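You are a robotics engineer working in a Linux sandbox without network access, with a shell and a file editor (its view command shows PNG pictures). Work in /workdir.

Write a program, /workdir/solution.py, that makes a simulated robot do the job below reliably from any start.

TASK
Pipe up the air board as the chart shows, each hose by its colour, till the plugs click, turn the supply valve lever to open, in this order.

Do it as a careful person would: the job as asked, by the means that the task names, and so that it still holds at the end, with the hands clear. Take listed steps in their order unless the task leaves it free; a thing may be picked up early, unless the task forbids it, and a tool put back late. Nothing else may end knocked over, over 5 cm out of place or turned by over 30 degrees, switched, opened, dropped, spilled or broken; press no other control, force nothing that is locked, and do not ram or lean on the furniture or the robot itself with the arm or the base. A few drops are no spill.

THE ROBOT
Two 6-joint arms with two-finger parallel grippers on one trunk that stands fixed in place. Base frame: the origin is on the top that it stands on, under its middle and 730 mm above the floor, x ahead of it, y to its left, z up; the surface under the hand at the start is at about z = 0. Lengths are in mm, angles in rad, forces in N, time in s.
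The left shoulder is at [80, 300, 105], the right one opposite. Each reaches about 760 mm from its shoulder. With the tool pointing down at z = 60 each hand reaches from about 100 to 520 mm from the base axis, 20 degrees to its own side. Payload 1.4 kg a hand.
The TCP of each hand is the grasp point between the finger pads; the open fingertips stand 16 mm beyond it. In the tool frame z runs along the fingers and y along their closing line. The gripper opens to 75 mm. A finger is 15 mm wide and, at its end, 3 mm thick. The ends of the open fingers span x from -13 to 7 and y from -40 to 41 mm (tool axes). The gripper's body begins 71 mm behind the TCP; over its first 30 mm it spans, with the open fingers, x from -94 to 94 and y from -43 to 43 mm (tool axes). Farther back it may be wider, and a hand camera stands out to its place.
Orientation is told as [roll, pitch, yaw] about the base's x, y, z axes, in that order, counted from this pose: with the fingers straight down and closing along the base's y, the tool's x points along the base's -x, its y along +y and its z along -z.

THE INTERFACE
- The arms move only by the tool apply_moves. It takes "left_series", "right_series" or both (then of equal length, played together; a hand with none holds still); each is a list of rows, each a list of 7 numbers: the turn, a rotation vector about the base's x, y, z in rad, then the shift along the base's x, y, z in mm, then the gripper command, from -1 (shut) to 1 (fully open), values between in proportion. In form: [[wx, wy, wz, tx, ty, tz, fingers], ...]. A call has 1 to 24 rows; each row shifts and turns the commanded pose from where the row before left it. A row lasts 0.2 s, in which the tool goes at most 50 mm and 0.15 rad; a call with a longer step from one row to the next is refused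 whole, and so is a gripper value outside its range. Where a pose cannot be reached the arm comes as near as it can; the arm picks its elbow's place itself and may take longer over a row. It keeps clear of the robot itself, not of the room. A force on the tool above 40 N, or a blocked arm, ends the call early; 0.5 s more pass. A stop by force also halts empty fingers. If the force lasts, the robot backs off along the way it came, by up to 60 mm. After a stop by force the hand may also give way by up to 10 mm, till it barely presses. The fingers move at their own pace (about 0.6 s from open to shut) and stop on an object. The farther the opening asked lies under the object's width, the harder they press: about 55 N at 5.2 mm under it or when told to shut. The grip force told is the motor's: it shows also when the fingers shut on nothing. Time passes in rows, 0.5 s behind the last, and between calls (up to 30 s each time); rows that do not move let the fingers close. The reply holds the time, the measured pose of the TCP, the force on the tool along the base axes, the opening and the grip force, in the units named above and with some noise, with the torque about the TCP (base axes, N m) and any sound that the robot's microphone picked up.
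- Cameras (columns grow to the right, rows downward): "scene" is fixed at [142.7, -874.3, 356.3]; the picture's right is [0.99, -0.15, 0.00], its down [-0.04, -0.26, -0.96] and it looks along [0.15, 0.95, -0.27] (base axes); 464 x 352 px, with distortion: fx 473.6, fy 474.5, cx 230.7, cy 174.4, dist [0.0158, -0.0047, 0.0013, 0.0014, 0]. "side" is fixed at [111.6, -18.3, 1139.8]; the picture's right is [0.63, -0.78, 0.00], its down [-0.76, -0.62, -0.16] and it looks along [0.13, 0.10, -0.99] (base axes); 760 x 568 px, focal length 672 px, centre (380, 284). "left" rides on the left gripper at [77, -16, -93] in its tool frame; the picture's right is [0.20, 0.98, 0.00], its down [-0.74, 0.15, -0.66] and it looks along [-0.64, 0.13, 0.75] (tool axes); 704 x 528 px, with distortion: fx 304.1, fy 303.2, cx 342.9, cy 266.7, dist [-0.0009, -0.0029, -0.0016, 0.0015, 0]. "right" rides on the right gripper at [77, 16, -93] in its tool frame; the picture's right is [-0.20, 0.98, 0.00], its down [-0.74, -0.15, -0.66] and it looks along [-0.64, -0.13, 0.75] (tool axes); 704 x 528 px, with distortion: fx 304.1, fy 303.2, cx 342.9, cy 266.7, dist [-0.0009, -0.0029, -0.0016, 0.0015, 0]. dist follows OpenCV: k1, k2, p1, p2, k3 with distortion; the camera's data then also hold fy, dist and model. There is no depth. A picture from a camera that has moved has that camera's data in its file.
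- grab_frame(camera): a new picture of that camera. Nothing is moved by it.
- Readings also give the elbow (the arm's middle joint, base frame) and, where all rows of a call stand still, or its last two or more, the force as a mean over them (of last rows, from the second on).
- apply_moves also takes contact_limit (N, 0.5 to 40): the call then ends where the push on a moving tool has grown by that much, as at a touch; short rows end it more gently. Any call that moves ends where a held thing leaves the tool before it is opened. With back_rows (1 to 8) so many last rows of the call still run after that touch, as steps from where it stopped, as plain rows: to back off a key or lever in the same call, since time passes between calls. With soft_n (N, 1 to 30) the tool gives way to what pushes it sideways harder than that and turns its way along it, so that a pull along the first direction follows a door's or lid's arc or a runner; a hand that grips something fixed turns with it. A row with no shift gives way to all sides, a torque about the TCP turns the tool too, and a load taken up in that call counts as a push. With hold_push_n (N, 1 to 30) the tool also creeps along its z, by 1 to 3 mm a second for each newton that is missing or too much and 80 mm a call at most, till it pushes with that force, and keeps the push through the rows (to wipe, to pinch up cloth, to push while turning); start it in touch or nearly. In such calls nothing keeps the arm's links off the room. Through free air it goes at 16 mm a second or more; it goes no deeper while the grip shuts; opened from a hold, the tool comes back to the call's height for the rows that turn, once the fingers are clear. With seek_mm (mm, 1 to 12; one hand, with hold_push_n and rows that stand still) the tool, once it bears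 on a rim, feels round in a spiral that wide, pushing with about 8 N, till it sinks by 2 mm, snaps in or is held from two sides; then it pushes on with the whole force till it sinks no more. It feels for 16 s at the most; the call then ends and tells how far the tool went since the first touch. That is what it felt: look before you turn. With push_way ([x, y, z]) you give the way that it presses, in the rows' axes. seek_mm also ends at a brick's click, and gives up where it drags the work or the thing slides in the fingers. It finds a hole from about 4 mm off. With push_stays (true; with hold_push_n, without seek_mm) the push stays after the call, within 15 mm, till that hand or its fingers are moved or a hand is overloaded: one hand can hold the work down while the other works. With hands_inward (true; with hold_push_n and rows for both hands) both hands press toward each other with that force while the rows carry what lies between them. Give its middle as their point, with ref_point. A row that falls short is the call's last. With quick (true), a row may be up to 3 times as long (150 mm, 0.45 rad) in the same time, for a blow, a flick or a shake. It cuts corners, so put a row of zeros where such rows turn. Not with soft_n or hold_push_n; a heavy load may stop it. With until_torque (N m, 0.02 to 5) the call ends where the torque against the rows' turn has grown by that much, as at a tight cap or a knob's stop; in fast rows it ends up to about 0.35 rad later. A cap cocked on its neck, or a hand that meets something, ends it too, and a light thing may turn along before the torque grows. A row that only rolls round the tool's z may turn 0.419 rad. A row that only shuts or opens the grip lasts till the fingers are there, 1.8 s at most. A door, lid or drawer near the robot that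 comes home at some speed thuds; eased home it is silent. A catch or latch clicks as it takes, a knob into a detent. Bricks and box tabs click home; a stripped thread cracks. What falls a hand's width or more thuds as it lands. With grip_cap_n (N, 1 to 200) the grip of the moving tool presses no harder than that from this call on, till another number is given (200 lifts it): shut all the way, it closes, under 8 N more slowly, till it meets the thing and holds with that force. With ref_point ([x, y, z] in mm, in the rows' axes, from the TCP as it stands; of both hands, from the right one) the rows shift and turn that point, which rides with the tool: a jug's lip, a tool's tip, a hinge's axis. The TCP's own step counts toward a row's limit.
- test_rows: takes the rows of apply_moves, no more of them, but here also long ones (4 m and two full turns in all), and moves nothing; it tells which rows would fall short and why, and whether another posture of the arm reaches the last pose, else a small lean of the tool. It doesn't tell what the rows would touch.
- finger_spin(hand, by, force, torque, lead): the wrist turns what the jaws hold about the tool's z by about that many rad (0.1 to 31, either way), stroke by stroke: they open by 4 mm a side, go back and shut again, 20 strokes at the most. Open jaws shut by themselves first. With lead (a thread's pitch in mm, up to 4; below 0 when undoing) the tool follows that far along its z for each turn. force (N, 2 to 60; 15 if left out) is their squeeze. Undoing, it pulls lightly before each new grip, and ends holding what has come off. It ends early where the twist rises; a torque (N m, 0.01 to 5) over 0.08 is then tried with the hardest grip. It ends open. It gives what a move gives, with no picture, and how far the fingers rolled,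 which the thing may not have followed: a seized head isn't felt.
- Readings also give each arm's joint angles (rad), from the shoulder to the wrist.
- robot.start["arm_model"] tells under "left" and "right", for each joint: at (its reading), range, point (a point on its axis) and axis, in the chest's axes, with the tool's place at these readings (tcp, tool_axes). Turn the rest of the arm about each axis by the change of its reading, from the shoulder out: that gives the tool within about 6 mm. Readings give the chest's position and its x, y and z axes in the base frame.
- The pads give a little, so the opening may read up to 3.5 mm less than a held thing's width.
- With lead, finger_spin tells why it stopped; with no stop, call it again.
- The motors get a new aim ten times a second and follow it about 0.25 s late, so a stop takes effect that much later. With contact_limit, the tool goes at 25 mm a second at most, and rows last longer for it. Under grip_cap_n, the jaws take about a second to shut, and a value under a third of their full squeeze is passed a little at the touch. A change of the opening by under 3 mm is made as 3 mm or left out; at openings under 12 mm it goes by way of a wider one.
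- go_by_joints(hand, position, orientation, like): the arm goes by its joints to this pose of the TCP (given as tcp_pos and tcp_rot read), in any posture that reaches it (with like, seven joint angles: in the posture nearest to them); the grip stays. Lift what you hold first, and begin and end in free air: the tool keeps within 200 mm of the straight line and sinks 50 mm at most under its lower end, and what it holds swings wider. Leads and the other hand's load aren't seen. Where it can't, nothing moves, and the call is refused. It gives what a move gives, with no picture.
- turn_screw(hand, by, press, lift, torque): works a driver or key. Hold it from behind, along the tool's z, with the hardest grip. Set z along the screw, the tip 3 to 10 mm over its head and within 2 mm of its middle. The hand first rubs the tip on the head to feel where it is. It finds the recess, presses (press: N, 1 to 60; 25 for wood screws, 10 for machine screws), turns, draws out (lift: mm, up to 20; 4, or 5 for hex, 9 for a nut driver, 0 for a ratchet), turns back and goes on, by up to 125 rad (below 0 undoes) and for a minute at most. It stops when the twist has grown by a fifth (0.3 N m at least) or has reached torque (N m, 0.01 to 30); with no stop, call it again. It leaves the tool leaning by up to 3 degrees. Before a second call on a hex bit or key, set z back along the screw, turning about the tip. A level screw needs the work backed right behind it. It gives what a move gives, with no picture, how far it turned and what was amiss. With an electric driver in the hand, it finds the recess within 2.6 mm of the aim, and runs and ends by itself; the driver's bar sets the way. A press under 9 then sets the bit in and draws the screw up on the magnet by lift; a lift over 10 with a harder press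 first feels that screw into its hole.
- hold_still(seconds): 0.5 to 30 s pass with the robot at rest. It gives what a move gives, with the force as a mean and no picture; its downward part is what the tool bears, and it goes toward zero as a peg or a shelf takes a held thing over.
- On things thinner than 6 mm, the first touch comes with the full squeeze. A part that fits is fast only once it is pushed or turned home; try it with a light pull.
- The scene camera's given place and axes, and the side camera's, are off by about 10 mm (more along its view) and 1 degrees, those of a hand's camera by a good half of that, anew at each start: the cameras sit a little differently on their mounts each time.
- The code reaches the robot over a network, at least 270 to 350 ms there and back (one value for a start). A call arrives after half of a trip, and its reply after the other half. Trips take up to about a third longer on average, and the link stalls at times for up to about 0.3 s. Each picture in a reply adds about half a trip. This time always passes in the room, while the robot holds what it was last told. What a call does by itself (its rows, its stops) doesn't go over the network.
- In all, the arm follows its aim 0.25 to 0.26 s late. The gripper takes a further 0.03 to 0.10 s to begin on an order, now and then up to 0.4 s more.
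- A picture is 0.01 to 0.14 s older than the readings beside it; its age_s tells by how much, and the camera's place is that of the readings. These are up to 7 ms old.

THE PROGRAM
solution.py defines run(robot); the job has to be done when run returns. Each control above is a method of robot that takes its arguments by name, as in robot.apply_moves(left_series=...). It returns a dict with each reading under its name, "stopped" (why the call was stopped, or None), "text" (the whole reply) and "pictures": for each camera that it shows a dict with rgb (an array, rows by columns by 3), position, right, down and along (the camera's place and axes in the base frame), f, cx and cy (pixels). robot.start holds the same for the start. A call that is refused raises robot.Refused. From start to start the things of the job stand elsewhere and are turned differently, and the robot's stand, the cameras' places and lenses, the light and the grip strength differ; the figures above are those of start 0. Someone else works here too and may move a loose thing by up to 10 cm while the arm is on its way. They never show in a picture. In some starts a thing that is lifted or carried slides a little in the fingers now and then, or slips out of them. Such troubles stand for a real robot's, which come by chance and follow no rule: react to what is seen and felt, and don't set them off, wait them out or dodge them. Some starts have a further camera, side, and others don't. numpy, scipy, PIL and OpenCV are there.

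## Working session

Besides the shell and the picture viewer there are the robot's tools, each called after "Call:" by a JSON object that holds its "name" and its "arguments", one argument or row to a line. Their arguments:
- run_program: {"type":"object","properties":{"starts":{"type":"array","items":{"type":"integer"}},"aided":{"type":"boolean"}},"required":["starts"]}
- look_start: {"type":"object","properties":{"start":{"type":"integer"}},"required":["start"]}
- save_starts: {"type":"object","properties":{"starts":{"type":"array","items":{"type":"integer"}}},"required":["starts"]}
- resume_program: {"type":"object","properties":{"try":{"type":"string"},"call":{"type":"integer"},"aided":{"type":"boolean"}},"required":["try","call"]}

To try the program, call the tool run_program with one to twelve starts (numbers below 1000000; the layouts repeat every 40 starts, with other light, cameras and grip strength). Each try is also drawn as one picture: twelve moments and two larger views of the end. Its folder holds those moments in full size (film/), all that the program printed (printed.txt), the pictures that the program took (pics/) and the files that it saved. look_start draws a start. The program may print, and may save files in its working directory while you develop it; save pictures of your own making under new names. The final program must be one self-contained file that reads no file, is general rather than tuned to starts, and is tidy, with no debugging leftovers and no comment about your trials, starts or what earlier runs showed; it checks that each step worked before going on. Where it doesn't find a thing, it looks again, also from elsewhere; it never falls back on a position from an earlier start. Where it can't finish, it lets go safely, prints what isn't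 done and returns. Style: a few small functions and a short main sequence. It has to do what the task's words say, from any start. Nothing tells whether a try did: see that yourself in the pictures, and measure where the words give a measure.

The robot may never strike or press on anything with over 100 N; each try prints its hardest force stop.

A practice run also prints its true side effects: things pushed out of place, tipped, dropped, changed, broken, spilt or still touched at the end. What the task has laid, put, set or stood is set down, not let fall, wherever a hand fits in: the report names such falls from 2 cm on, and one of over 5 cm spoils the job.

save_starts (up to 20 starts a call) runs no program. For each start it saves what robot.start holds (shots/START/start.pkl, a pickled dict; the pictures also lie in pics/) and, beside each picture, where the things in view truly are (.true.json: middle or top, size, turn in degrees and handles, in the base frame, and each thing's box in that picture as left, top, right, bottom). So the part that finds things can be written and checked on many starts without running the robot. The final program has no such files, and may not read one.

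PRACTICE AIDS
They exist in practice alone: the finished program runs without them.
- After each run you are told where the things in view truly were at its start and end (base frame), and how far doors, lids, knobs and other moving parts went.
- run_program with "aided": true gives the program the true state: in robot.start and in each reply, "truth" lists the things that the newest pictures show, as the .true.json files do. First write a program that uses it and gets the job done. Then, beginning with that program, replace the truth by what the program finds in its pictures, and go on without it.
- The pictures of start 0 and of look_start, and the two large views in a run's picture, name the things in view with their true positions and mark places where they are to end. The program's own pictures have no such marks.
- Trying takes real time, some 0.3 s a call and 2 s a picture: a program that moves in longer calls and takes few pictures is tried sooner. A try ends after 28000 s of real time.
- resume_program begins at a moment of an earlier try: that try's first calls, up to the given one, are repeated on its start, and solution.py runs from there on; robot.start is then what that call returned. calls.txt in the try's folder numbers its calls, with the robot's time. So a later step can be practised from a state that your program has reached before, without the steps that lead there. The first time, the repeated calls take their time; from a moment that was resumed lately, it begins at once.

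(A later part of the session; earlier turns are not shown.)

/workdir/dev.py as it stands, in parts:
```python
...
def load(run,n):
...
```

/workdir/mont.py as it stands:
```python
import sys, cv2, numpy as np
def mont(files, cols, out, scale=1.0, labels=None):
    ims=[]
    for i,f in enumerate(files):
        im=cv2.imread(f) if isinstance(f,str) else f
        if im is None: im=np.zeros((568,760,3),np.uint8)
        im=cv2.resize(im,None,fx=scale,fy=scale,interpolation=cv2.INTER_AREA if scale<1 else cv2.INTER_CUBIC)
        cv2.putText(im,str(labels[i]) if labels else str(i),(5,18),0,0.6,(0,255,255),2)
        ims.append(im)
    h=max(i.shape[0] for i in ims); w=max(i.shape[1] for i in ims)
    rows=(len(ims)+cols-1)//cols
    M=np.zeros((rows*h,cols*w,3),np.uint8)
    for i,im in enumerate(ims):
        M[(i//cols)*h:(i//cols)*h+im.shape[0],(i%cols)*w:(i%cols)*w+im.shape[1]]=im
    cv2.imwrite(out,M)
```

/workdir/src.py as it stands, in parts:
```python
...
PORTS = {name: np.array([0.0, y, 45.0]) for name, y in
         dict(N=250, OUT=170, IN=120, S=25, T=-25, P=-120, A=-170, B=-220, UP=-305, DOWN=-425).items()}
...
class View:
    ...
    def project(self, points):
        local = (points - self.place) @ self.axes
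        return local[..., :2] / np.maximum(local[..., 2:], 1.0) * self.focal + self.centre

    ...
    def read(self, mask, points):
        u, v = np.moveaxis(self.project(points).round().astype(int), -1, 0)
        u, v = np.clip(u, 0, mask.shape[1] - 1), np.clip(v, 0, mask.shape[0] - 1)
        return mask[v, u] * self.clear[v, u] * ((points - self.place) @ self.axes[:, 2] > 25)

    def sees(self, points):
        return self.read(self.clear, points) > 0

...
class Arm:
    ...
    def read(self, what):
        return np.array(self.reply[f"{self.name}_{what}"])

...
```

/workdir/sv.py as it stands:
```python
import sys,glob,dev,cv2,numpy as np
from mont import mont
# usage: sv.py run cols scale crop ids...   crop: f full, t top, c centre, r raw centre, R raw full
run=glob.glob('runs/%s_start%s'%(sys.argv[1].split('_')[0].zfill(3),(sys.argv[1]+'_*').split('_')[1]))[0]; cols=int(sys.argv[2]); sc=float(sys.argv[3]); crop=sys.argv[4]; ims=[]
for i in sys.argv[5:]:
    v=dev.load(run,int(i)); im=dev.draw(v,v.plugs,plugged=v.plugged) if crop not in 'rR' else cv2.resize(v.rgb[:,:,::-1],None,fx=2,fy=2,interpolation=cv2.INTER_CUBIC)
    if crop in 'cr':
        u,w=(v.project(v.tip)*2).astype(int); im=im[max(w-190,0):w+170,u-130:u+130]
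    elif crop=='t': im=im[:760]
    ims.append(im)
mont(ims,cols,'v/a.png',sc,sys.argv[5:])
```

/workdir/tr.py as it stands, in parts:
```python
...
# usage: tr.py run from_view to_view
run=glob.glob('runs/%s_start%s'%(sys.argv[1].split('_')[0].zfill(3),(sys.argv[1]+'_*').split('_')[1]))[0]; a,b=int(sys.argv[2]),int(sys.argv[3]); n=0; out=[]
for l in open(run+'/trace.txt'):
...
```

Call:
{"name": "run_program", "arguments": {
  "starts": [0,1,2,6,7,8],
  "aided": true
}}

```text
start 0: the program ran to its end; ended at 678 s after 485 calls; force stops 0; side effects: none; picture: runs/020_start0/film.png
truly, at the start (base frame, mm): yellow air hose middle [176.0, 254.0, 5.0]; yellow hose plug middle [288.0, 287.0, 7.0], turned -98.0 degrees; yellow hose plug middle [263.0, 182.0, 7.0], turned -103.0 degrees; white air hose middle [279.0, 204.0, 4.0]; white hose plug middle [374.0, 265.0, 7.0], turned -84.0 degrees; white hose plug middle [385.0, 166.0, 7.0], turned -83.0 degrees; green air hose middle [267.0, 16.0, 4.0]; green hose plug middle [361.0, 76.0, 7.0], turned -85.0 degrees; green hose plug middle [373.0, -24.0, 7.0], turned -84.0 degrees; blue air hose middle [186.0, 4.0, 8.0]; blue hose plug middle [294.0, -2.0, 7.0], turned -120.0 degrees; blue hose plug middle [258.0, -82.0, 7.0], turned -115.0 degrees; red air hose middle [244.0, -99.0, 4.0]; red hose plug middle [356.0, -116.0, 7.0], turned -125.0 degrees; red hose plug middle [299.0, -198.0, 7.0], turned -125.0 degrees; supply valve lever middle [516.0, 83.0, 81.0], turned to 0.0 degrees (shut 0.0, open 90.0)
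truly, at the end (base frame, mm): yellow air hose middle [322.0, 178.0, 35.0]; yellow hose plug middle [419.0, 250.0, 45.0], turned -90.0 degrees; yellow hose plug middle [419.0, 105.0, 45.0], turned -90.0 degrees; white air hose middle [317.0, 340.0, 34.0]; white hose plug middle [415.0, 380.0, 45.0], turned -91.0 degrees; white hose plug middle [419.0, 300.0, 45.0], turned -90.0 degrees; green air hose middle [329.0, -192.0, 35.0]; green hose plug middle [419.0, -90.0, 45.0], turned -90.0 degrees; green hose plug middle [419.0, -295.0, 45.0], turned -91.0 degrees; blue air hose middle [222.0, -113.0, 4.0]; blue hose plug middle [231.0, -223.0, 7.0], turned 156.0 degrees; blue hose plug middle [137.0, -191.0, 7.0], turned 158.0 degrees; red air hose middle [165.0, -202.0, 13.0]; red hose plug middle [236.0, -263.0, 7.0], turned 69.0 degrees; red hose plug middle [213.0, -283.0, 8.0], turned 11.0 degrees; supply valve lever middle [516.0, 83.0, 81.0], turned to 0.0 degrees (shut 0.0, open 90.0)
truly, parts that move: supply valve lever turns from 0 (shut) to 90 (open) degrees: 0 at the start, 0 to 0 on the way, 0 at the end
Not done: not all hoses could be plugged in. Ports left open: ['A', 'P', 'S', 'UP']; the supply valve isn't open.

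start 1: the program ran to its end; ended at 796 s after 598 calls; force stops 0; side effects: none; picture: runs/020_start1/film.png
truly, at the start (base frame, mm): yellow air hose middle [206.0, 357.0, 4.0]; yellow hose plug middle [296.0, 424.0, 7.0], turned -80.0 degrees; yellow hose plug middle [314.0, 326.0, 7.0], turned -80.0 degrees; white air hose middle [201.0, 128.0, 4.0]; white hose plug middle [309.0, 167.0, 7.0], turned -94.0 degrees; white hose plug middle [296.0, 82.0, 7.0], turned -87.0 degrees; green air hose middle [254.0, 101.0, 6.0]; green hose plug middle [361.0, 90.0, 7.0], turned -122.0 degrees; green hose plug middle [326.0, 18.0, 7.0], turned -113.0 degrees; blue air hose middle [276.0, -72.0, 4.0]; blue hose plug middle [374.0, -16.0, 7.0], turned -87.0 degrees; blue hose plug middle [380.0, -116.0, 7.0], turned -87.0 degrees; red air hose middle [170.0, -286.0, 4.0]; red hose plug middle [268.0, -231.0, 7.0], turned -87.0 degrees; red hose plug middle [273.0, -331.0, 7.0], turned -87.0 degrees; supply valve lever middle [516.0, 83.0, 81.0], turned to 0.0 degrees (shut 0.0, open 90.0)
truly, at the end (base frame, mm): yellow air hose middle [322.0, 177.0, 33.0]; yellow hose plug middle [419.0, 250.0, 45.0], turned -90.0 degrees; yellow hose plug middle [419.0, 105.0, 45.0], turned -90.0 degrees; white air hose middle [318.0, 341.0, 35.0]; white hose plug middle [419.0, 380.0, 45.0], turned -90.0 degrees; white hose plug middle [418.0, 300.0, 45.0], turned -90.0 degrees; green air hose middle [329.0, -192.0, 36.0]; green hose plug middle [419.0, -90.0, 45.0], turned -89.0 degrees; green hose plug middle [419.0, -295.0, 45.0], turned -91.0 degrees; blue air hose middle [321.0, 83.0, 37.0]; blue hose plug middle [419.0, 155.0, 45.0], turned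 -90.0 degrees; blue hose plug middle [419.0, 10.0, 45.0], turned -90.0 degrees; red air hose middle [282.0, -73.0, 19.0]; red hose plug middle [419.0, -40.0, 45.0], turned -90.0 degrees; red hose plug middle [296.0, -205.0, 7.0], turned -148.0 degrees; supply valve lever middle [516.0, 83.0, 81.0], turned to 0.0 degrees (shut 0.0, open 90.0)
truly, parts that move: supply valve lever turns from 0 (shut) to 90 (open) degrees: 0 at the start, 0 to 0 on the way, 0 at the end
Not done: not all hoses could be plugged in. Ports left open: ['UP']; the supply valve isn't open.

start 2: the program ran to its end; ended at 712 s after 518 calls; force stops 0; side effects: none; picture: runs/020_start2/film.png
truly, at the start (base frame, mm): yellow air hose middle [244.0, 356.0, 4.0]; yellow hose plug middle [311.0, 442.0, 7.0], turned -66.0 degrees; yellow hose plug middle [360.0, 355.0, 7.0], turned -66.0 degrees; white air hose middle [203.0, 253.0, 6.0]; white hose plug middle [317.0, 270.0, 7.0], turned -105.0 degrees; white hose plug middle [283.0, 180.0, 7.0], turned -105.0 degrees; green air hose middle [278.0, 183.0, 4.0]; green hose plug middle [390.0, 200.0, 7.0], turned -108.0 degrees; green hose plug middle [359.0, 104.0, 7.0], turned -108.0 degrees; blue air hose middle [227.0, -19.0, 4.0]; blue hose plug middle [318.0, 47.0, 7.0], turned -80.0 degrees; blue hose plug middle [335.0, -51.0, 7.0], turned -80.0 degrees; red air hose middle [210.0, -315.0, 4.0]; red hose plug middle [261.0, -214.0, 7.0], turned -53.0 degrees; red hose plug middle [321.0, -294.0, 7.0], turned -53.0 degrees; supply valve lever middle [516.0, 83.0, 81.0], turned to 0.0 degrees (shut 0.0, open 90.0)
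truly, at the end (base frame, mm): yellow air hose middle [322.0, 177.0, 32.0]; yellow hose plug middle [419.0, 250.0, 45.0], turned -90.0 degrees; yellow hose plug middle [419.0, 105.0, 45.0], turned -90.0 degrees; white air hose middle [282.0, 346.0, 19.0]; white hose plug middle [419.0, 380.0, 45.0], turned -90.0 degrees; white hose plug middle [294.0, 213.0, 7.0], turned -148.0 degrees; green air hose middle [329.0, -193.0, 35.0]; green hose plug middle [419.0, -90.0, 45.0], turned -89.0 degrees; green hose plug middle [419.0, -295.0, 45.0], turned -91.0 degrees; blue air hose middle [138.0, -112.0, 4.0]; blue hose plug middle [230.0, -37.0, 7.0], turned -74.0 degrees; blue hose plug middle [244.0, -160.0, 7.0], turned -88.0 degrees; red air hose middle [211.0, -315.0, 4.0]; red hose plug middle [263.0, -215.0, 7.0], turned -54.0 degrees; red hose plug middle [321.0, -294.0, 7.0], turned -53.0 degrees; supply valve lever middle [516.0, 83.0, 81.0], turned to 0.0 degrees (shut 0.0, open 90.0)
truly, parts that move: supply valve lever turns from 0 (shut) to 90 (open) degrees: 0 at the start, 0 to 0 on the way, 0 at the end
Not done: not all hoses could be plugged in. Ports left open: ['A', 'OUT', 'P', 'S', 'UP']; the supply valve isn't open.

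start 6: the program ran to its end; ended at 1273 s after 917 calls; force stops 0; side effects: none; picture: runs/020_start6/film.png
truly, at the start (base frame, mm): yellow air hose middle [139.0, 456.0, 4.0]; yellow hose plug middle [244.0, 499.0, 7.0], turned -94.0 degrees; yellow hose plug middle [237.0, 399.0, 7.0], turned -94.0 degrees; white air hose middle [204.0, 340.0, 5.0]; white hose plug middle [317.0, 359.0, 7.0], turned -109.0 degrees; white hose plug middle [284.0, 265.0, 7.0], turned -109.0 degrees; green air hose middle [273.0, 230.0, 4.0]; green hose plug middle [383.0, 257.0, 7.0], turned -102.0 degrees; green hose plug middle [361.0, 160.0, 7.0], turned -102.0 degrees; blue air hose middle [231.0, 12.0, 4.0]; blue hose plug middle [335.0, 57.0, 7.0], turned -93.0 degrees; blue hose plug middle [330.0, -43.0, 7.0], turned -93.0 degrees; red air hose middle [263.0, -205.0, 4.0]; red hose plug middle [317.0, -106.0, 7.0], turned -55.0 degrees; red hose plug middle [374.0, -188.0, 7.0], turned -55.0 degrees; supply valve lever middle [516.0, 183.0, 81.0], turned to 0.0 degrees (shut 0.0, open 90.0)
truly, at the end (base frame, mm): yellow air hose middle [322.0, 277.0, 33.0]; yellow hose plug middle [419.0, 350.0, 45.0], turned -89.0 degrees; yellow hose plug middle [419.0, 205.0, 45.0], turned -91.0 degrees; white air hose middle [354.0, 403.0, 65.0]; white hose plug middle [419.0, 480.0, 45.0], turned -89.0 degrees; white hose plug middle [419.0, 400.0, 45.0], turned -90.0 degrees; green air hose middle [329.0, -93.0, 34.0]; green hose plug middle [419.0, 10.0, 45.0], turned -89.0 degrees; green hose plug middle [419.0, -195.0, 45.0], turned -91.0 degrees; blue air hose middle [322.0, 181.0, 33.0]; blue hose plug middle [419.0, 255.0, 45.0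], turned -89.0 degrees; blue hose plug middle [419.0, 110.0, 45.0], turned -90.0 degrees; red air hose middle [321.0, -8.0, 34.0]; red hose plug middle [419.0, 60.0, 45.0], turned -91.0 degrees; red hose plug middle [419.0, -75.0, 45.0], turned -90.0 degrees; supply valve lever middle [469.0, 230.0, 81.0], turned to 90.0 degrees (shut 0.0, open 90.0)
truly, parts that move: supply valve lever turns from 0 (shut) to 90 (open) degrees: 0 at the start, 0 to 90 on the way, 90 at the end
All hoses are plugged in and the supply valve is open.

start 7: the program ran to its end; ended at 734 s after 510 calls; force stops 0; side effects: none; picture: runs/020_start7/film.png
truly, at the start (base frame, mm): yellow air hose middle [182.0, 197.0, 6.0]; yellow hose plug middle [262.0, 271.0, 7.0], turned -74.0 degrees; yellow hose plug middle [292.0, 191.0, 7.0], turned -68.0 degrees; white air hose middle [232.0, 182.0, 4.0]; white hose plug middle [345.0, 218.0, 7.0], turned -98.0 degrees; white hose plug middle [315.0, 103.0, 7.0], turned -106.0 degrees; green air hose middle [224.0, 35.0, 4.0]; green hose plug middle [335.0, 49.0, 7.0], turned -109.0 degrees; green hose plug middle [303.0, -45.0, 7.0], turned -109.0 degrees; blue air hose middle [145.0, -64.0, 5.0]; blue hose plug middle [234.0, 9.0, 7.0], turned -77.0 degrees; blue hose plug middle [255.0, -98.0, 7.0], turned -81.0 degrees; red air hose middle [273.0, -307.0, 4.0]; red hose plug middle [384.0, -291.0, 7.0], turned -109.0 degrees; red hose plug middle [353.0, -386.0, 7.0], turned -108.0 degrees; supply valve lever middle [516.0, 33.0, 81.0], turned to 0.0 degrees (shut 0.0, open 90.0)
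truly, at the end (base frame, mm): yellow air hose middle [182.0, 197.0, 6.0]; yellow hose plug middle [262.0, 271.0, 7.0], turned -74.0 degrees; yellow hose plug middle [292.0, 191.0, 7.0], turned -68.0 degrees; white air hose middle [232.0, 182.0, 4.0]; white hose plug middle [345.0, 218.0, 7.0], turned -98.0 degrees; white hose plug middle [315.0, 103.0, 7.0], turned -106.0 degrees; green air hose middle [275.0, -292.0, 24.0]; green hose plug middle [266.0, -144.0, 7.0], turned -22.0 degrees; green hose plug middle [419.0, -345.0, 45.0], turned -90.0 degrees; blue air hose middle [179.0, -151.0, 8.0]; blue hose plug middle [277.0, -164.0, 21.0], turned -124.0 degrees; blue hose plug middle [266.0, -214.0, 7.0], turned -102.0 degrees; red air hose middle [291.0, -182.0, 12.0]; red hose plug middle [374.0, -103.0, 7.0], turned -77.0 degrees; red hose plug middle [406.0, -224.0, 7.0], turned -86.0 degrees; supply valve lever middle [516.0, 33.0, 81.0], turned to 0.0 degrees (shut 0.0, open 90.0)
truly, parts that move: supply valve lever turns from 0 (shut) to 90 (open) degrees: 0 at the start, 0 to 0 on the way, 0 at the end
Not done: not all hoses could be plugged in. Ports left open: ['A', 'B', 'IN', 'N', 'OUT', 'P', 'S', 'T', 'UP']; the supply valve isn't open.

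start 8: the program ran to its end; ended at 770 s after 584 calls; force stops 0; side effects: none; picture: runs/020_start8/film.png
truly, at the start (base frame, mm): yellow air hose middle [218.0, 329.0, 4.0]; yellow hose plug middle [330.0, 319.0, 7.0], turned -121.0 degrees; yellow hose plug middle [279.0, 233.0, 7.0], turned -121.0 degrees; white air hose middle [173.0, 53.0, 6.0]; white hose plug middle [282.0, 77.0, 7.0], turned -103.0 degrees; white hose plug middle [259.0, -17.0, 7.0], turned -103.0 degrees; green air hose middle [264.0, 61.0, 4.0]; green hose plug middle [371.0, 95.0, 7.0], turned -99.0 degrees; green hose plug middle [355.0, -4.0, 7.0], turned -99.0 degrees; blue air hose middle [229.0, -92.0, 4.0]; blue hose plug middle [334.0, -52.0, 7.0], turned -96.0 degrees; blue hose plug middle [324.0, -152.0, 7.0], turned -96.0 degrees; red air hose middle [275.0, -264.0, 4.0]; red hose plug middle [388.0, -263.0, 7.0], turned -116.0 degrees; red hose plug middle [344.0, -353.0, 7.0], turned -116.0 degrees; supply valve lever middle [516.0, -17.0, 81.0], turned to 0.0 degrees (shut 0.0, open 90.0)
truly, at the end (base frame, mm): yellow air hose middle [322.0, 72.0, 35.0]; yellow hose plug middle [419.0, 150.0, 45.0], turned -89.0 degrees; yellow hose plug middle [419.0, 5.0, 45.0], turned -90.0 degrees; white air hose middle [319.0, 240.0, 35.0]; white hose plug middle [419.0, 280.0, 45.0], turned -90.0 degrees; white hose plug middle [419.0, 200.0, 45.0], turned -89.0 degrees; green air hose middle [316.0, -39.0, 30.0]; green hose plug middle [418.0, -15.0, 33.0], turned -101.0 degrees; green hose plug middle [403.0, -122.0, 8.0], turned -106.0 degrees; blue air hose middle [311.0, -29.0, 32.0]; blue hose plug middle [419.0, -90.0, 45.0],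 turned 90.0 degrees; blue hose plug middle [399.0, 38.0, 8.0], turned 92.0 degrees; red air hose middle [275.0, -264.0, 4.0]; red hose plug middle [388.0, -263.0, 7.0], turned -116.0 degrees; red hose plug middle [344.0, -353.0, 7.0], turned -116.0 degrees; supply valve lever middle [516.0, -17.0, 81.0], turned to 0.0 degrees (shut 0.0, open 90.0)
truly, parts that move: supply valve lever turns from 0 (shut) to 90 (open) degrees: 0 at the start, 0 to 0 on the way, 0 at the end
Not done: not all hoses could be plugged in. Ports left open: ['A', 'B', 'DOWN', 'S', 'UP']; the supply valve isn't open.
```

```bash
cd /workdir; for s in 0 1 2 6 7 8; do echo "== $s"; grep NOTE runs/020_start$s/trace.txt | grep -v "NOTE board" | sed 's/NOTE //; s/ real [0-9]*//; s/STEP //; s/\[ */[/g; s/  */ /g' | paste -sd';' ; done
```

```text
== 0
w N [-57 135 6] 6 l p-0.30 at-6 FAIL t=79 v20;check N [12.0 250.2 44.6] 1.0;w IN [-145 184 6] -1 l p-0.30 at-6 -> [-140 280] ok t=135 v32;w T [-128 198 6] 8 l p-0.30 at-6 -> [-155 130] ok t=178 v40;w OUT [-67 109 6] -30 l p-0.30 at-6 ok t=231 v53;y T [-155 132 6] -1 l p-0.30 at-6 ok t=288 v67;y IN [-138 144 6] 60 l p-0.30 at-6 ok t=341 v80;g A [-73 -244 6] -35 r p-0.30 at-6 -> [-185 -350] ok t=389 v89;g DOWN [-58 -155 6] 6 r p-0.30 at-6 ok t=445 v103;g B [-66 -283 7] 23 r p-0.30 at-6 ok t=494 v115;b S [-289 -318 7] -112 l p-0.42 at-6 FAIL t=527 v122;b S [-289 -319 7] -112 l p-0.42 at-6 FAIL t=558 v130;b P [-198 -350 7] -115 l p-0.80 at-6 -> [-155 -140] FAIL t=606 v139;b P [-197 -350 12] -122 l p-0.80 at-6 -> [-155 -140] FAIL t=635 v144;b S [-289 -319 11] -112 l p-0.50 at20 -> [-155 -140] FAIL t=678 v153
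== 1
g P [-51 -247 6] 5 r p-0.30 at-6 -> [-185 -290] ok t=69 v15;g B [-69 -38 6] -32 l p-0.42 at-6 ok t=152 v40;g DOWN [-21 -308 6] 4 r p-0.30 at-6 ok t=208 v55;w T [-116 195 6] 10 l p-0.30 at-6 -> [-110 130] ok t=247 v63;w N [-122 38 7] -5 l p-0.30 at-6 ok t=300 v77;w OUT [-135 82 6] -57 l p-0.30 at-6 ok t=378 v102;y T [-109 129 6] -1 l p-0.30 at-6 ok t=428 v115;y IN [-123 139 6] 53 l p-0.30 at-6 ok t=491 v133;b S [-177 -222 7] -17 l p-0.30 at-6 ok t=550 v149;b P [-139 -136 6] -61 l p-0.30 at-6 ok t=611 v167;r A [-163 -360 6] 2 r p-0.30 at-6 ok t=668 v183;r UP [-133 -332 7] -62 r p-0.30 at-6 FAIL t=687 v188;r UP [-133 -332 6] -56 r p-0.30 at-6 FAIL t=707 v193;r UP [-133 -332 7] -57 r p-0.30 at20 -> [-170 -365] FAIL t=731 v198;r UP [-136 -333 11] -58 r p-0.30 at-15 -> [-170 -365] FAIL t=756 v203;r UP [-137 -334 11] -56 r p-0.30 at-6 FAIL t=776 v208;r UP [-136 -334 11] -56 r p-0.30 at-6 FAIL t=796 v213
== 2
g B [-41 70 6] -19 l p-0.42 at-6 FAIL t=125 v36;check B ;check B ;check B ;g P [-75 -262 6] -12 r p-0.30 at-6 -> [-185 -290] ok t=179 v48;g DOWN [-31 -235 6] 12 r p-0.30 at-6 ok t=233 v63;g B [-97 -278 6] 38 r p-0.30 at-6 ok t=284 v76;y T [-71 224 6] 23 l p-0.30 at-6 ok t=339 v90;y IN [-128 162 7] 63 l p-0.30 at-6 ok t=391 v104;w N [-111 138 7] -3 l p-0.30 at-6 ok t=439 v117;w OUT [-135 87 6] -58 l p-0.30 at-6 FAIL t=525 v144;w OUT [-135 87 6] -59 l p-0.30 at-6 FAIL t=570 v157;w OUT [-135 87 6] -58 l p-0.30 at20 -> [-125 145] FAIL t=618 v170;w OUT [-135 87 6] -58 l p-0.30 at-15 -> [-125 145] FAIL t=667 v183;w OUT [-135 87 7] -58 l p-0.30 at-6 FAIL t=712 v196
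== 6
w N [-113 131 7] -20 l p-0.30 at-6 ok t=131 v30;w OUT [-154 33 6] -72 l p-0.30 at-6 ok t=208 v50;y B [-48 29 6] -14 l p-0.30 at-6 -> [-140 -125] ok t=250 v58;y T [-180 176 7] -1 l p-0.30 at-6 ok t=307 v74;y IN [-141 141 7] 62 l p-0.30 at-6 ok t=394 v101;g P [-96 -276 7] 13 l p-0.30 at-6 -> [-185 -335] ok t=438 v109;g A [-112 -339 7] 35 r p-0.30 at-6 -> [-170 -275] ok t=483 v119;g DOWN [-125 -138 6] 32 r p-0.30 at-6 ok t=537 v133;g B [-159 -232 6] 72 r p-0.30 at-6 ok t=590 v146;b P [-185 -334 6] 1 l p-0.30 at-6 ok t=648 v161;b S [-119 -4 6] 46 l p-0.30 at-6 FAIL t=681 v170;b S [-117 -4 6] 43 l p-0.30 at-6 FAIL t=713 v179;b S [-115 -5 7] 42 l p-0.30 at20 -> [-110 40] ok t=760 v189;b S [-105 34 7] 46 l p-0.30 at-6 ok t=809 v202;r UP [-224 -194 7] -76 l p-0.42 at-6 FAIL t=1058 v291;r UP [-48 -302 6] -20 r p-0.30 at-6 ok t=1107 v303;r A [-96 -82 7] 66 l p-0.30 at-6 ok t=1164 v319;check N [15.7 250.3 45.0] 1.0;check OUT [15.2 170.1 45.3] 1.0;check IN [15.3 120.3 44.7] 0.9;check S [15.0 25.2 45.0] 0.7;check T [15.3 -25.0 44.5] 1.0;check P [15.1 -120.1 45.0] 0.7;check A [15.5 -170.0 44.4] 1.0;check B [15.5 -219.7 44.7] 0.8;check UP [15.8 -305.3 44.4] 1.0;check DOWN [15.6 -425.0 44.6] 1.0;LEVER left -1.0;LEVER left 90.0
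== 7
g A [-46 -371 6] -20 r p-0.30 at-6 -> [-65 -185] ok t=66 v14;g DOWN [-128 -124 7] -19 r p-0.30 at-6 ok t=124 v29;g A [-73 -275 6] 3 r p-0.30 at-6 -> [-65 -185] ok t=169 v38;g B [-162 -227 7] 63 r p-0.30 at-6 FAIL t=260 v65;g B [-161 -223 6] 68 r p-0.30 at-6 FAIL t=352 v92;g B [-157 -220 6] 72 r p-0.30 at20 -> [-110 -230] FAIL t=450 v119;g B [-163 -230 6] 71 r p-0.30 at-15 -> [-125 -230] FAIL t=548 v146;g B [-164 -230 7] 70 r p-0.30 at-6 FAIL t=640 v173;g B [-163 -229 6] 70 r p-0.30 at-6 FAIL t=734 v200
== 8
y T [-152 204 6] -31 l p-0.30 at-6 ok t=74 v20;y B [-60 65 6] -9 l p-0.50 at-6 -> [-65 -110] ok t=118 v28;y IN [-98 127 6] 42 l p-0.30 at-6 ok t=180 v46;w N [-157 -47 7] -47 l p-0.30 at-6 ok t=250 v67;w OUT [-149 86 7] -65 l p-0.30 at-6 FAIL t=283 v75;w OUT [-150 84 7] -68 l p-0.30 at-6 FAIL t=316 v83;w OUT [-149 83 6] -67 l p-0.30 at20 -> [-65 190] FAIL t=350 v90;w OUT [-150 86 7] -68 l p-0.30 at-15 -> [-65 190] ok t=394 v98;w OUT [-21 147 6] -4 l p-0.30 at-6 ok t=470 v122;b P [-109 -325 7] -6 r p-0.42 at-6 FAIL t=531 v137;check P ;check P ;check P ;b B [-102 -112 6] -47 l p-0.50 at-6 -> [-125 -170] ok t=602 v150;b P [-135 -86 7] -51 l p-0.42 at-6 ok t=664 v168;b S [-23 -137 7] -10 l p-0.42 at-6 FAIL t=712 v181;b S [-27 7 7] 14 l p-0.30 at-6 FAIL t=770 v197
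```

```bash
cd /workdir && for s in 0 1 2 6 7 8; do grep NOTE runs/020_start$s/trace.txt | tail -1 | grep -o "real.*"; done; python tr.py 20_0 7 21 | cut -c1-190
```

```text
real 857
real 1033
real 865
real 1945
real 773
real 1108
 |v7
l t 29.30 7 [-201.8 220.2 134.6] [-0.5 -7.2 -0.1] F [-2.1 -1.5 -2.1]
aim miss [-2.3 -2.2 -0.5] |v8 miss[-0.1 -2.2 0.4]
r t 32.70 7 [-215.7 -240.8 132.8] [4.6 -5.7 -0.1] F [-1.2 -1.6 -1.8]
aim miss [-2.5 10.8 0.1] |v9 miss[-0.6 -0.6 2.1]
r t 36.40 7 [-217.9 -477.5 134.8] [-4.2 -7.1 0.3] F [0.5 -0.3 1.0]
aim miss [-4.6 -6.3 1.8] |v10 miss[2.1 -3.1 3.0]
jobs B[-69 -54 6]6/1.5 DOWN[-58 -155 6]6/1.5 S[-134 -130 7]-35/1.5 P[-171 -210 6]-26/1.4 A[-75 -243 7]-40/1.5 UP[-131 -327 6]-35/1.5 N[-57 135 6]6/1.5 OUT[-45 35 6]9/1.5 IN[-143 158 6]-8/1.6
l t 40.20 5 [-69.2 184.5 62.0] [-0.5 -15.8 6.4] F [-2.8 -0.2 0.3]
aim miss [-1.1 0.1 -3.1] |v11 near [-57.3 135.0 6.6] yaw 7 tilt 1 q 1.60 ERR [0.7 0.5 -0.4] 1 {'tilt': 90, 'foot_top_z': [0.0, 13.0]}
l t 42.80 4 [-57.5 135.6 45.9] [0.2 -18.9 6.6] F [1.0 0.8 1.0]
aim miss [5.7 1.3 3.6] |v12
two 12 white [-57.4 135.0 6.8] yaw 6 tilt 1 q 0.96 ERR [0.6 0.5 -0.1] 0 {'tilt': 90, 'foot_top_z': [0.0, 13.0]} over [-57.3 135.0 6.7] yaw 6 tilt 1 q 0.97 ERR [0.7 0.5 -0.3] 0 {'tilt': 90, '
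l t 45.10 3 [-63.6 133.5 18.3] [-0.3 -17.6 6.6] F [0.2 0.7 0.7] w 25.20
aim miss [-0.4 -0.9 0.9] |v13 over [-57.3 135.0 6.7] yaw 6 tilt 0 q 0.95 ERR [0.6 0.5 -0.3] 0 {'tilt': 90, 'foot_top_z': [0.0, 13.0]}
l t 47.50 4 [-62.9 133.9 1.1] [-0.2 -17.6 6.0] F [-1.0 0.7 6.2] w 25.20
aim miss [0.4 -0.5 0.6]
lanes 13.00 13.00 down [0.4 -0.5 0.6]
l t 49.00 2 [-62.8 132.8 0.8] [-0.2 -17.6 5.8] F [-0.4 0.8 3.6]
held [-7.1 0.0 -3.8] [-95.5 0.0 29.6] width 11.90
l t 51.00 5 [-64.5 133.5 27.5] [-0.1 -17.2 5.7] F [-0.1 -0.1 -2.4]
aim miss [-1.7 0.7 -3.3]
l t 52.80 4 [-64.4 134.3 84.6] [0.1 -17.4 5.7] F [-0.5 0.0 -2.4]
aim miss [0.1 0.8 -0.5]
l t 55.20 7 [-75.0 248.5 88.2] [-0.4 -17.9 0.1] F [-1.4 -2.2 -1.1]
aim miss [-1.8 -1.5 3.1] |v14 miss[-0.7 -2.5 0.0] yaw -1 tilt 2 q 0.64 ERR [0.5 0.7 0.2] 0 {'tilt': 90, 'foot_top_z': [87.0, 100.0]} h [-6.7 -0.0 -4.0] stem [-43.1 245.5 95.2]
l t 57.90 5 [-47.0 249.1 40.5] [-0.3 -15.1 0.4] F [-3.0 -0.1 -1.4]
aim miss [-2.1 -0.9 1.1] |v15 yaw 0 tilt -0 q 0.83 ERR [-0.0 -0.1 1.0] 0 {'tilt': 88, 'foot_top_z': [38.0, 53.0]} h [-6.4 -0.0 -4.0] stem [-14.5 250.1 45.9]
l t 60.00 2 [-33.9 249.8 39.3] [0.3 -15.6 -0.3] F [-3.4 0.1 -0.8]
aim miss [1.5 -0.2 -0.1] |v16 yaw -0 tilt -0 q 0.81 ERR [0.1 -0.2 0.1] 1 {'tilt': 88, 'foot_top_z': [37.0, 52.0]} h [-6.4 -0.0 -4.0] stem [-1.4 249.6 45.1]
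l t 62.50 4 [-31.4 248.7 39.7] [0.4 -14.5 0.3] F [-4.2 0.1 -0.3]
aim miss [-5.4 -1.2 0.2]
l t 65.60 11 [-24.2 249.6 41.3] [0.3 -15.4 0.3] F [-2.0 -0.9 1.8] |v17 yaw -0 tilt -0 q 0.77 ERR [-0.1 0.1 0.6] -0 {'tilt': 87, 'foot_top_z': [38.0, 54.0]} h [-6.3 -0.0 -4.1] stem [8.4 250.1
l t 69.20 19 [-22.8 250.1 40.7] [0.5 -15.7 0.2] F [-1.2 -1.1 -3.3] row 10 BLOCKED one |v18 yaw -0 tilt -0 q 0.89 ERR [0.2 0.0 0.4] -0 {'tilt': 87, 'foot_top_z': [38.0, 54.0]} h [-6.3 -0.0 -4
pressed 26 9.73 False
l t 72.80 23 [-21.7 250.0 40.8] [0.4 -16.0 0.2] F [-0.5 -0.2 -4.5] row 10 BLOCKED one |v19 yaw 0 tilt -0 q 0.89 ERR [0.0 -0.0 0.3] 0 {'tilt': 88, 'foot_top_z': [38.0, 53.0]} h [-6.2 -0.0 -4.
pressed 31 10.54 False
l t 74.90 2 [-20.7 249.9 40.9] [0.2 -16.2 0.2] F [-0.7 -0.1 -0.1] w 22.10 |v20
l t 77.00 2 [-20.8 249.9 40.9] [0.4 -16.1 0.2] F [-1.1 0.9 -0.8] w 22.10
l t 78.70 4 [-22.8 251.2 85.0] [0.7 -17.3 0.1] F [-0.3 -1.4 -1.2] w 22.10
aim miss [6.0 1.5 -0.9]
NOTE STEP w N [-57 135 6] 6 l p-0.30 at-6 FAIL t=79 v20 real 107
l t 80.00 2 [-30.4 248.3 91.8] [0.1 -17.9 -0.5] F [3.4 -0.1 1.1] w 27.90
aim miss [3.1 -1.7 3.0] |v21
NOTE check N [12.0 250.2 44.6] 1.0 real 109
l t 82.30 2 [-32.1 245.9 91.2] [-0.6 -17.7 -0.7] F [1.3 -0.7 -0.3] w 22.10
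```

```bash
cd /workdir && for s in 0 1 2 6 7 8; do echo "== $s"; grep -E "pressed|NOTE STEP" runs/020_start$s/trace.txt | awk '/pressed/{printf "%s:%s%s ",$2,$3,substr($4,1,1); p=1} /STEP/{if(p)printf "(%s) | ",$4; p=0} END{print ""}'; done; grep -n "hold_push" *.py | head
```

```text
== 0
26:9.73F 31:10.54F (N) | 26:11.63F 31:15.80T (OUT) | 26:13.84F 31:15.48T (T) | 26:15.51T (IN) | 26:11.83F 31:15.41T (DOWN) | 26:16.55T (B) | 
== 1
26:15.19T (B) | 26:10.71F 31:15.15T (DOWN) | 26:11.69F 31:15.64T (N) | 26:15.31T (OUT) | 26:16.42T (T) | 26:17.77T (IN) | 26:17.11T (S) | 26:16.12T (P) | 26:16.55T (A) | 
== 2
26:11.86F 31:10.27F (B) | 26:14.45T (DOWN) | 26:16.39T (B) | 26:15.12T (T) | 26:15.85T (IN) | 26:15.35T (N) | 
== 6
26:11.35F 31:15.39T (N) | 26:9.91F 31:13.68T (OUT) | 26:17.85T (T) | 26:13.72T (IN) | 26:16.69T (DOWN) | 26:17.29T (B) | 26:15.25T (P) | 26:14.76T (S) | 26:0.24F (UP) | 26:15.15T (UP) | 26:17.66T (A) | 
== 7
26:14.86T (DOWN) | 
== 8
26:13.77T (T) | 26:15.62T (IN) | 26:13.70T (N) | 26:11.00F 31:14.97T (OUT) | 26:7.69F 31:6.38F (P) | 26:14.42T (P) | 
```

```bash
cd /workdir && python tr.py 20_0 116 130 | grep -v "aim miss" | cut -c1-170; python sv.py 20_0 3 0.42 f 20 21 22 120 121 122
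```

```text
 |v116 miss[-0.2 0.4 2.6]
r t 499.80 7 [-228.8 -495.2 133.1] [-5.3 -5.6 0.4] F [0.7 0.6 1.4] w 27.90
l t 503.00 7 [-197.1 2.2 135.1] [0.5 -5.8 -0.1] F [-2.2 1.7 -1.6] w 27.50
l t 506.10 7 [-202.8 220.9 137.9] [-0.2 -7.8 0.0] F [-1.8 -1.7 -0.6] w 27.50
jobs S[-289 -318 7]-112/1.1 P[-201 -351 11]-120/1.5 A[-192 -388 6]-27/1.4 UP[-213 -405 7]-76/1.3
l t 512.50 18 [-331.0 -295.2 63.4] [0.2 -26.2 -111.6] F [-1.2 7.7 -3.1] w 27.50
l t 515.10 4 [-295.2 -317.8 47.8] [0.1 -26.4 -112.2] F [-0.9 4.1 0.3] w 27.50
two 121 blue [-297.7 -331.0 10.0] yaw -112 tilt 5 q 0.70 ERR [-9.2 -13.7 3.4] -1 {'tilt': 90, 'foot_top_z': [0.0, 13.0]} over [-297.7 -330.9 10.1] yaw -112 tilt 5 q 0.70 
l t 517.50 3 [-296.1 -325.5 20.9] [-0.3 -29.2 -112.3] F [-0.2 0.2 1.1] w 27.90
l t 520.50 4 [-296.6 -323.9 11.5] [-0.6 -29.1 -112.7] F [-0.1 -0.4 6.9] w 25.20
lanes 13.00 13.00 down [-1.1 1.8 7.9]
l t 521.80 2 [-297.0 -323.7 11.4] [-0.7 -29.1 -112.7] F [0.3 0.1 6.6] w 22.40
l t 523.70 5 [-292.3 -316.4 71.1] [-0.9 -28.7 -112.8] F [-1.0 -0.2 -2.7] w 22.10
l t 525.00 2 [-292.2 -316.4 71.2] [-0.9 -28.7 -112.8] F [0.3 -0.9 -1.1] w 22.10
l t 526.80 4 [-286.3 -309.2 115.5] [-0.8 -28.4 -112.7] F [-1.1 1.6 -2.3] w 22.10
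NOTE STEP b S [-289 -318 7] -112 l p-0.42 at-6 FAIL t=527 v122 real 689
l t 531.30 18 [-200.0 -1.0 142.1] [1.0 -5.4 -0.1] F [1.0 -1.5 1.2] w 27.90
l t 534.40 7 [-202.2 221.0 135.4] [-0.1 -7.5 -0.5] F [0.1 -1.0 0.4] w 27.90
r t 537.40 7 [-223.5 -237.2 135.0] [5.3 -5.2 -0.1] F [-1.6 -1.3 -2.6] w 27.90
r t 540.80 7 [-223.5 -496.3 136.1] [-5.1 -6.2 0.2] F [-0.8 1.4 -0.9] w 27.90
jobs S[-289 -319 7]-112/1.1 P[-198 -354 7]-117/1.4 A[-192 -387 6]-28/1.4 UP[-213 -404 7]-76/1.3
l t 547.20 18 [-330.3 -295.9 62.9] [0.3 -26.0 -111.9] F [-0.9 2.5 0.0] w 27.90
l t 549.70 4 [-296.1 -319.6 47.2] [-0.2 -26.3 -112.7] F [-1.6 5.4 -0.6] w 27.90
two 128 blue [-298.8 -339.1 3.0] yaw -114 tilt 9 q 0.64 ERR [-9.4 -21.7 -3.4] -2 {'tilt': 90, 'foot_top_z': [0.0, 13.0]} over [-299.6 -337.6 8.1] yaw -117 tilt 8 q 0.33 E
l t 552.20 4 [-297.3 -330.6 20.2] [-0.2 -31.4 -116.8] F [1.2 -3.9 2.2] w 25.20
l t 554.20 2 [-298.9 -333.0 14.8] [-0.3 -31.3 -117.0] F [-1.0 4.6 -1.6] w 25.20
l t 556.20 2 [-298.7 -333.9 15.6] [-0.0 -31.4 -117.1] F [-1.6 3.8 -1.3] w 22.10
l t 558.10 5 [-295.7 -327.7 80.4] [-0.3 -31.2 -117.1] F [0.2 -0.7 -1.2] w 22.10
NOTE STEP b S [-289 -319 7] -112 l p-0.42 at-6 FAIL t=558 v130 real 730
l t 562.90 19 [-201.4 0.9 142.2] [0.5 -5.2 -0.1] F [2.7 -2.9 2.0] w 27.90
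```

View /workdir/v/a.png

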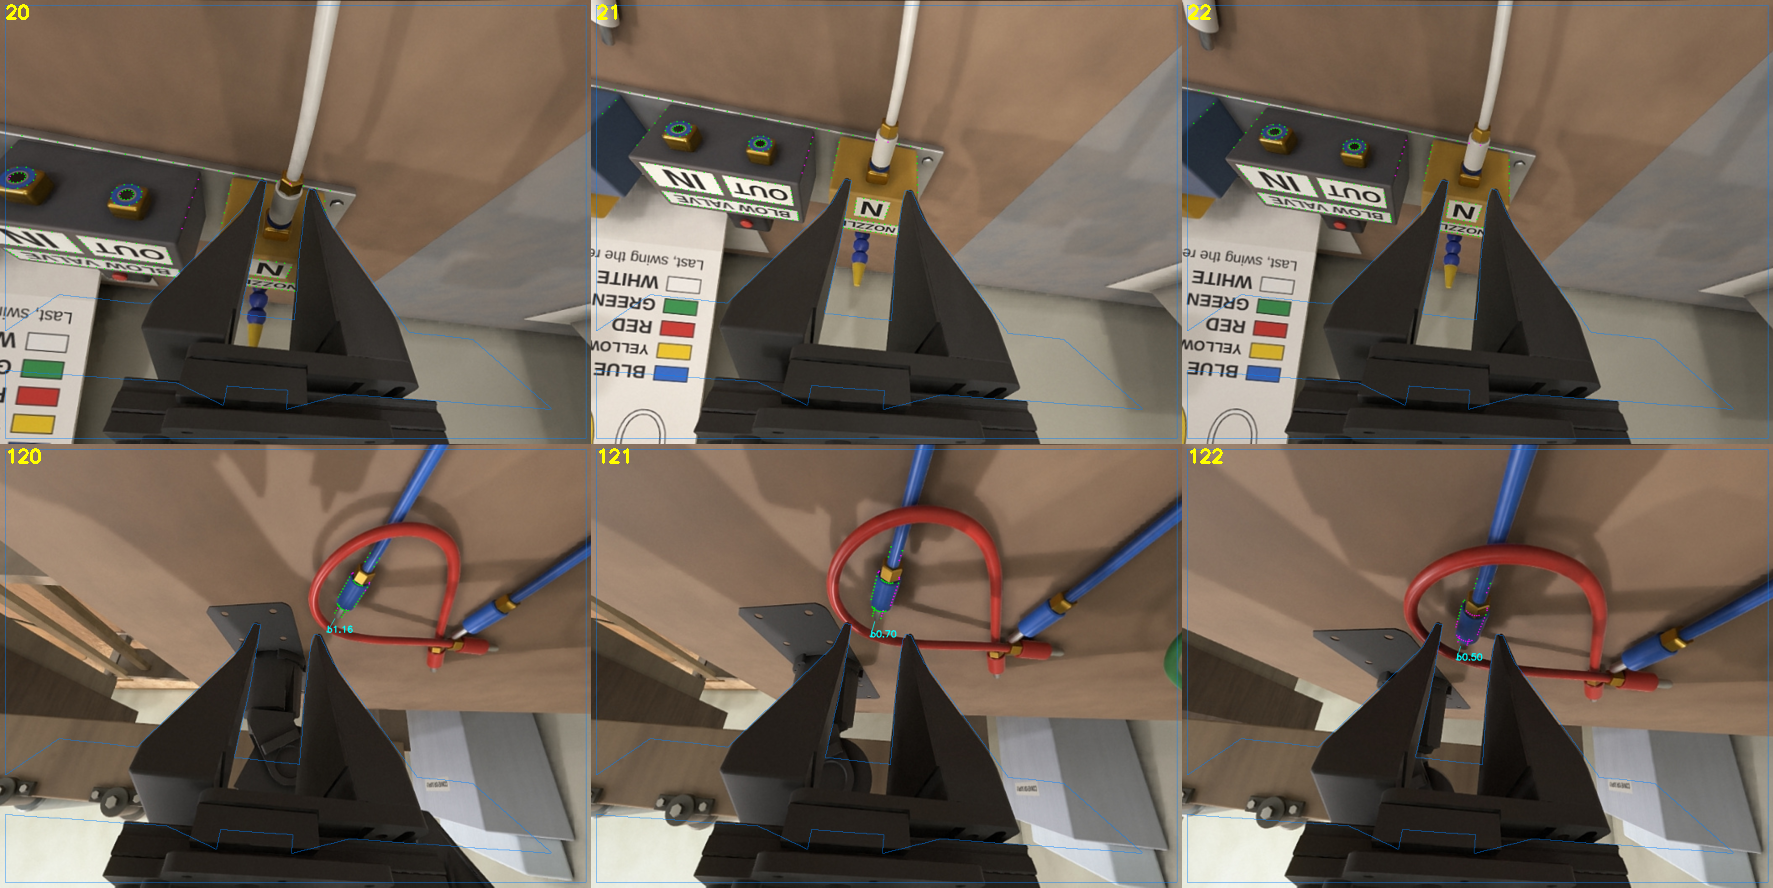

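```bash
cd /workdir && cat > top.py <<'EOF'
import sys,re,glob,cv2,numpy as np,dev
from mont import mont
# usage: top.py run cols scale [first last]: top-down mosaic of each survey
run=glob.glob('runs/%s_start%s'%(sys.argv[1].split('_')[0].zfill(3),(sys.argv[1]+'_*').split('_')[1]))[0]
cols,sc=int(sys.argv[2]),float(sys.argv[3]); lo,hi=(int(sys.argv[4]),int(sys.argv[5])) if len(sys.argv)>4 else (0,999)
L=open(run+'/trace.txt').read().split('\n'); surveys=[]; looks=[]
for l in L:
    m=re.match(r'\s+look (\d+) .*tip \[(.*)\]',l)
    if m: looks.append((int(m[1]),float(m[2].split()[2])))
    if l.strip().startswith('jobs'):
        ids=[]
        for n,z in looks[::-1]:
            if z<110 or len(ids)>=14: break
            ids.append(n)
        surveys.append([ids,'']); looks=[]
    if 'NOTE STEP' in l and surveys: surveys[-1][1]=re.sub(r'\s+',' ',l[10:].split(' t=')[0]).replace('[ ','[')
xs,ys=np.mgrid[60:-400:-1.0,400:-620:-1.0]; ims=[]; names=[]
for k,(ids,txt) in enumerate(surveys):
    if not lo<=k<=hi: continue
    best=np.full(xs.shape,1e9); im=np.zeros(xs.shape+(3,),np.uint8); P=np.stack([xs,ys,np.full_like(xs,8)],-1)
    for n in ids:
        try: v=dev.load(run,n)
        except Exception: continue
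        d=np.linalg.norm((P-v.place)[...,:2],axis=-1); ok=v.sees(P)&(d<best); uv=v.project(P).astype(np.float32)
        im[ok]=np.clip(cv2.remap(v.rgb,uv[...,0],uv[...,1],1)[ok]*(235/v.white),0,255); best[ok]=d[ok]
    im=im[:,:,::-1].copy()
    import src
    for name,p in src.PORTS.items(): cv2.putText(im,name,(int(400-p[1])-12,30),0,.7,(255,255,255),2)
    m=re.match(r'\w \w+ \[(.*?)\](?:.*-> \[(.*?)\])?',txt)
    if m:
        a=[int(x) for x in m[1].split()]; cv2.circle(im,(400-a[1],60-a[0]),24,(255,0,255),2)
        if m[2]: b=[int(x) for x in m[2].split()]; cv2.arrowedLine(im,(400-a[1],60-a[0]),(400-b[1],60-b[0]),(255,0,255),2)
    cv2.putText(im,txt,(5,450),0,1,(255,255,255),2); ims.append(im); names.append(str(k))
mont(ims,cols,'v/a.png',sc,names)
EOF
python top.py 20_0 3 0.55 0 10
```

```text
(no output)
```

View /workdir/v/a.png

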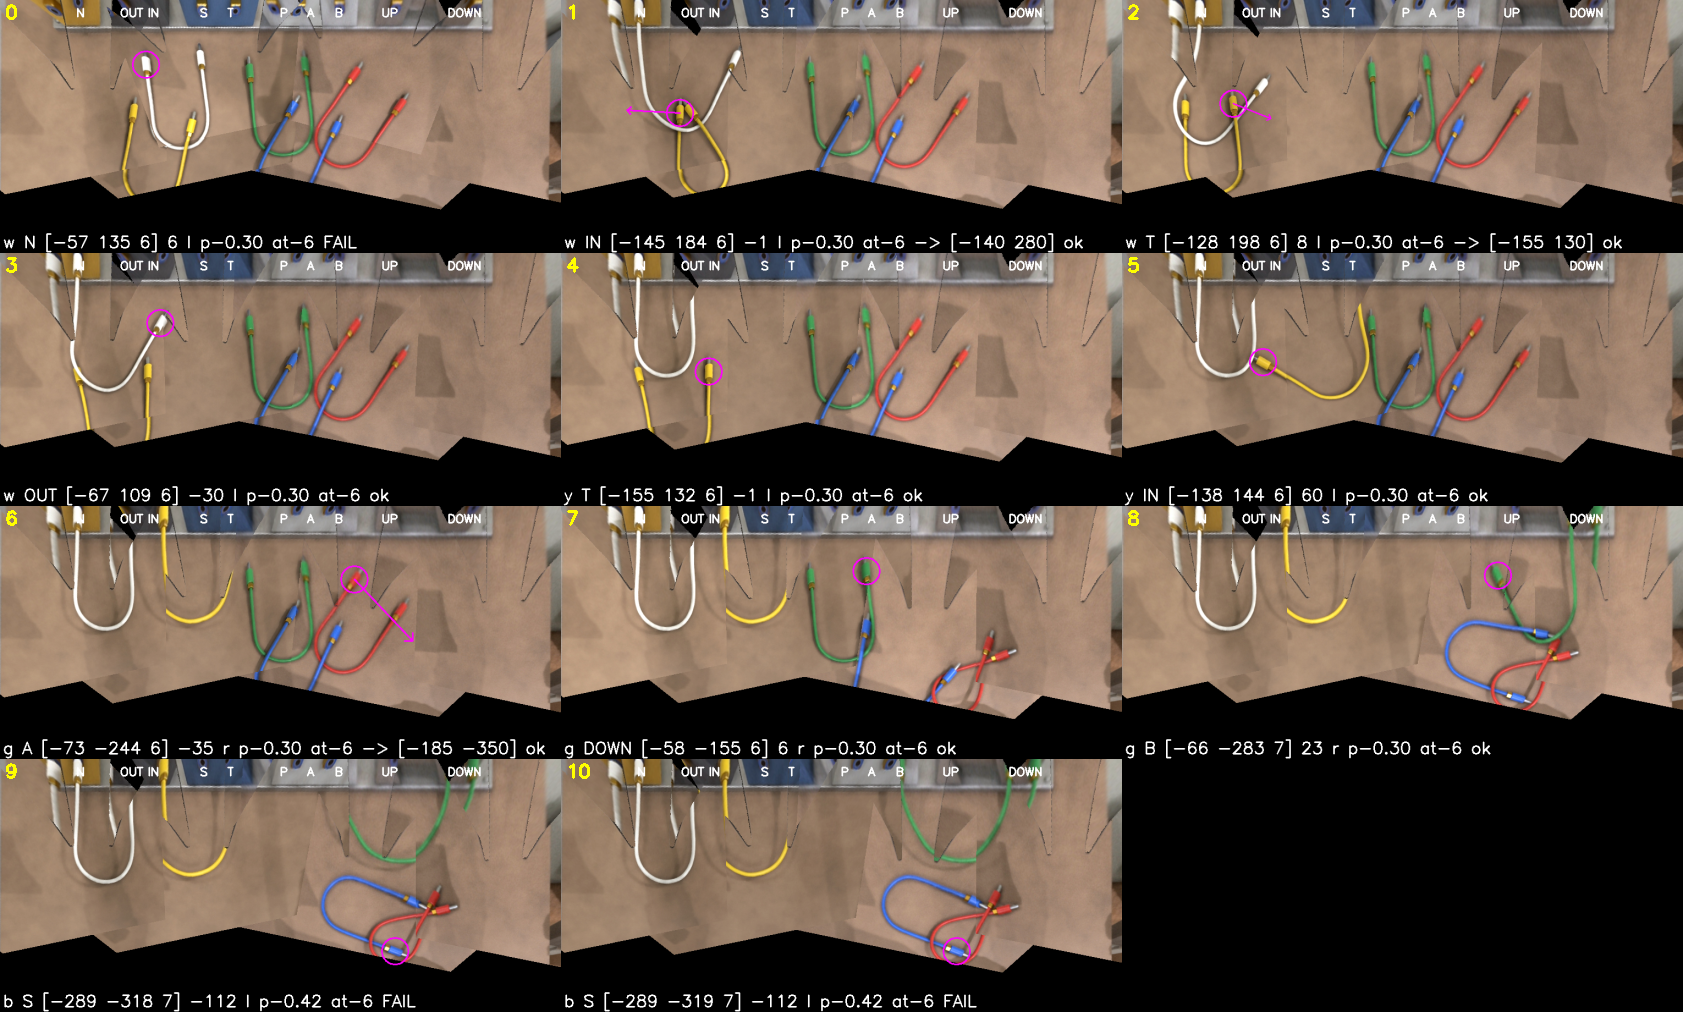

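```bash
cd /workdir && python top.py 20_7 3 0.55 0 5 && cp v/a.png v/b.png && python top.py 20_8 3 0.55 0 14 && python - <<'EOF'
import cv2,numpy as np
cv2.imwrite('/workdir/v/a.png',np.vstack([cv2.imread('/workdir/v/b.png'),cv2.imread('/workdir/v/a.png')]))
EOF
```

```text
(no output)
```

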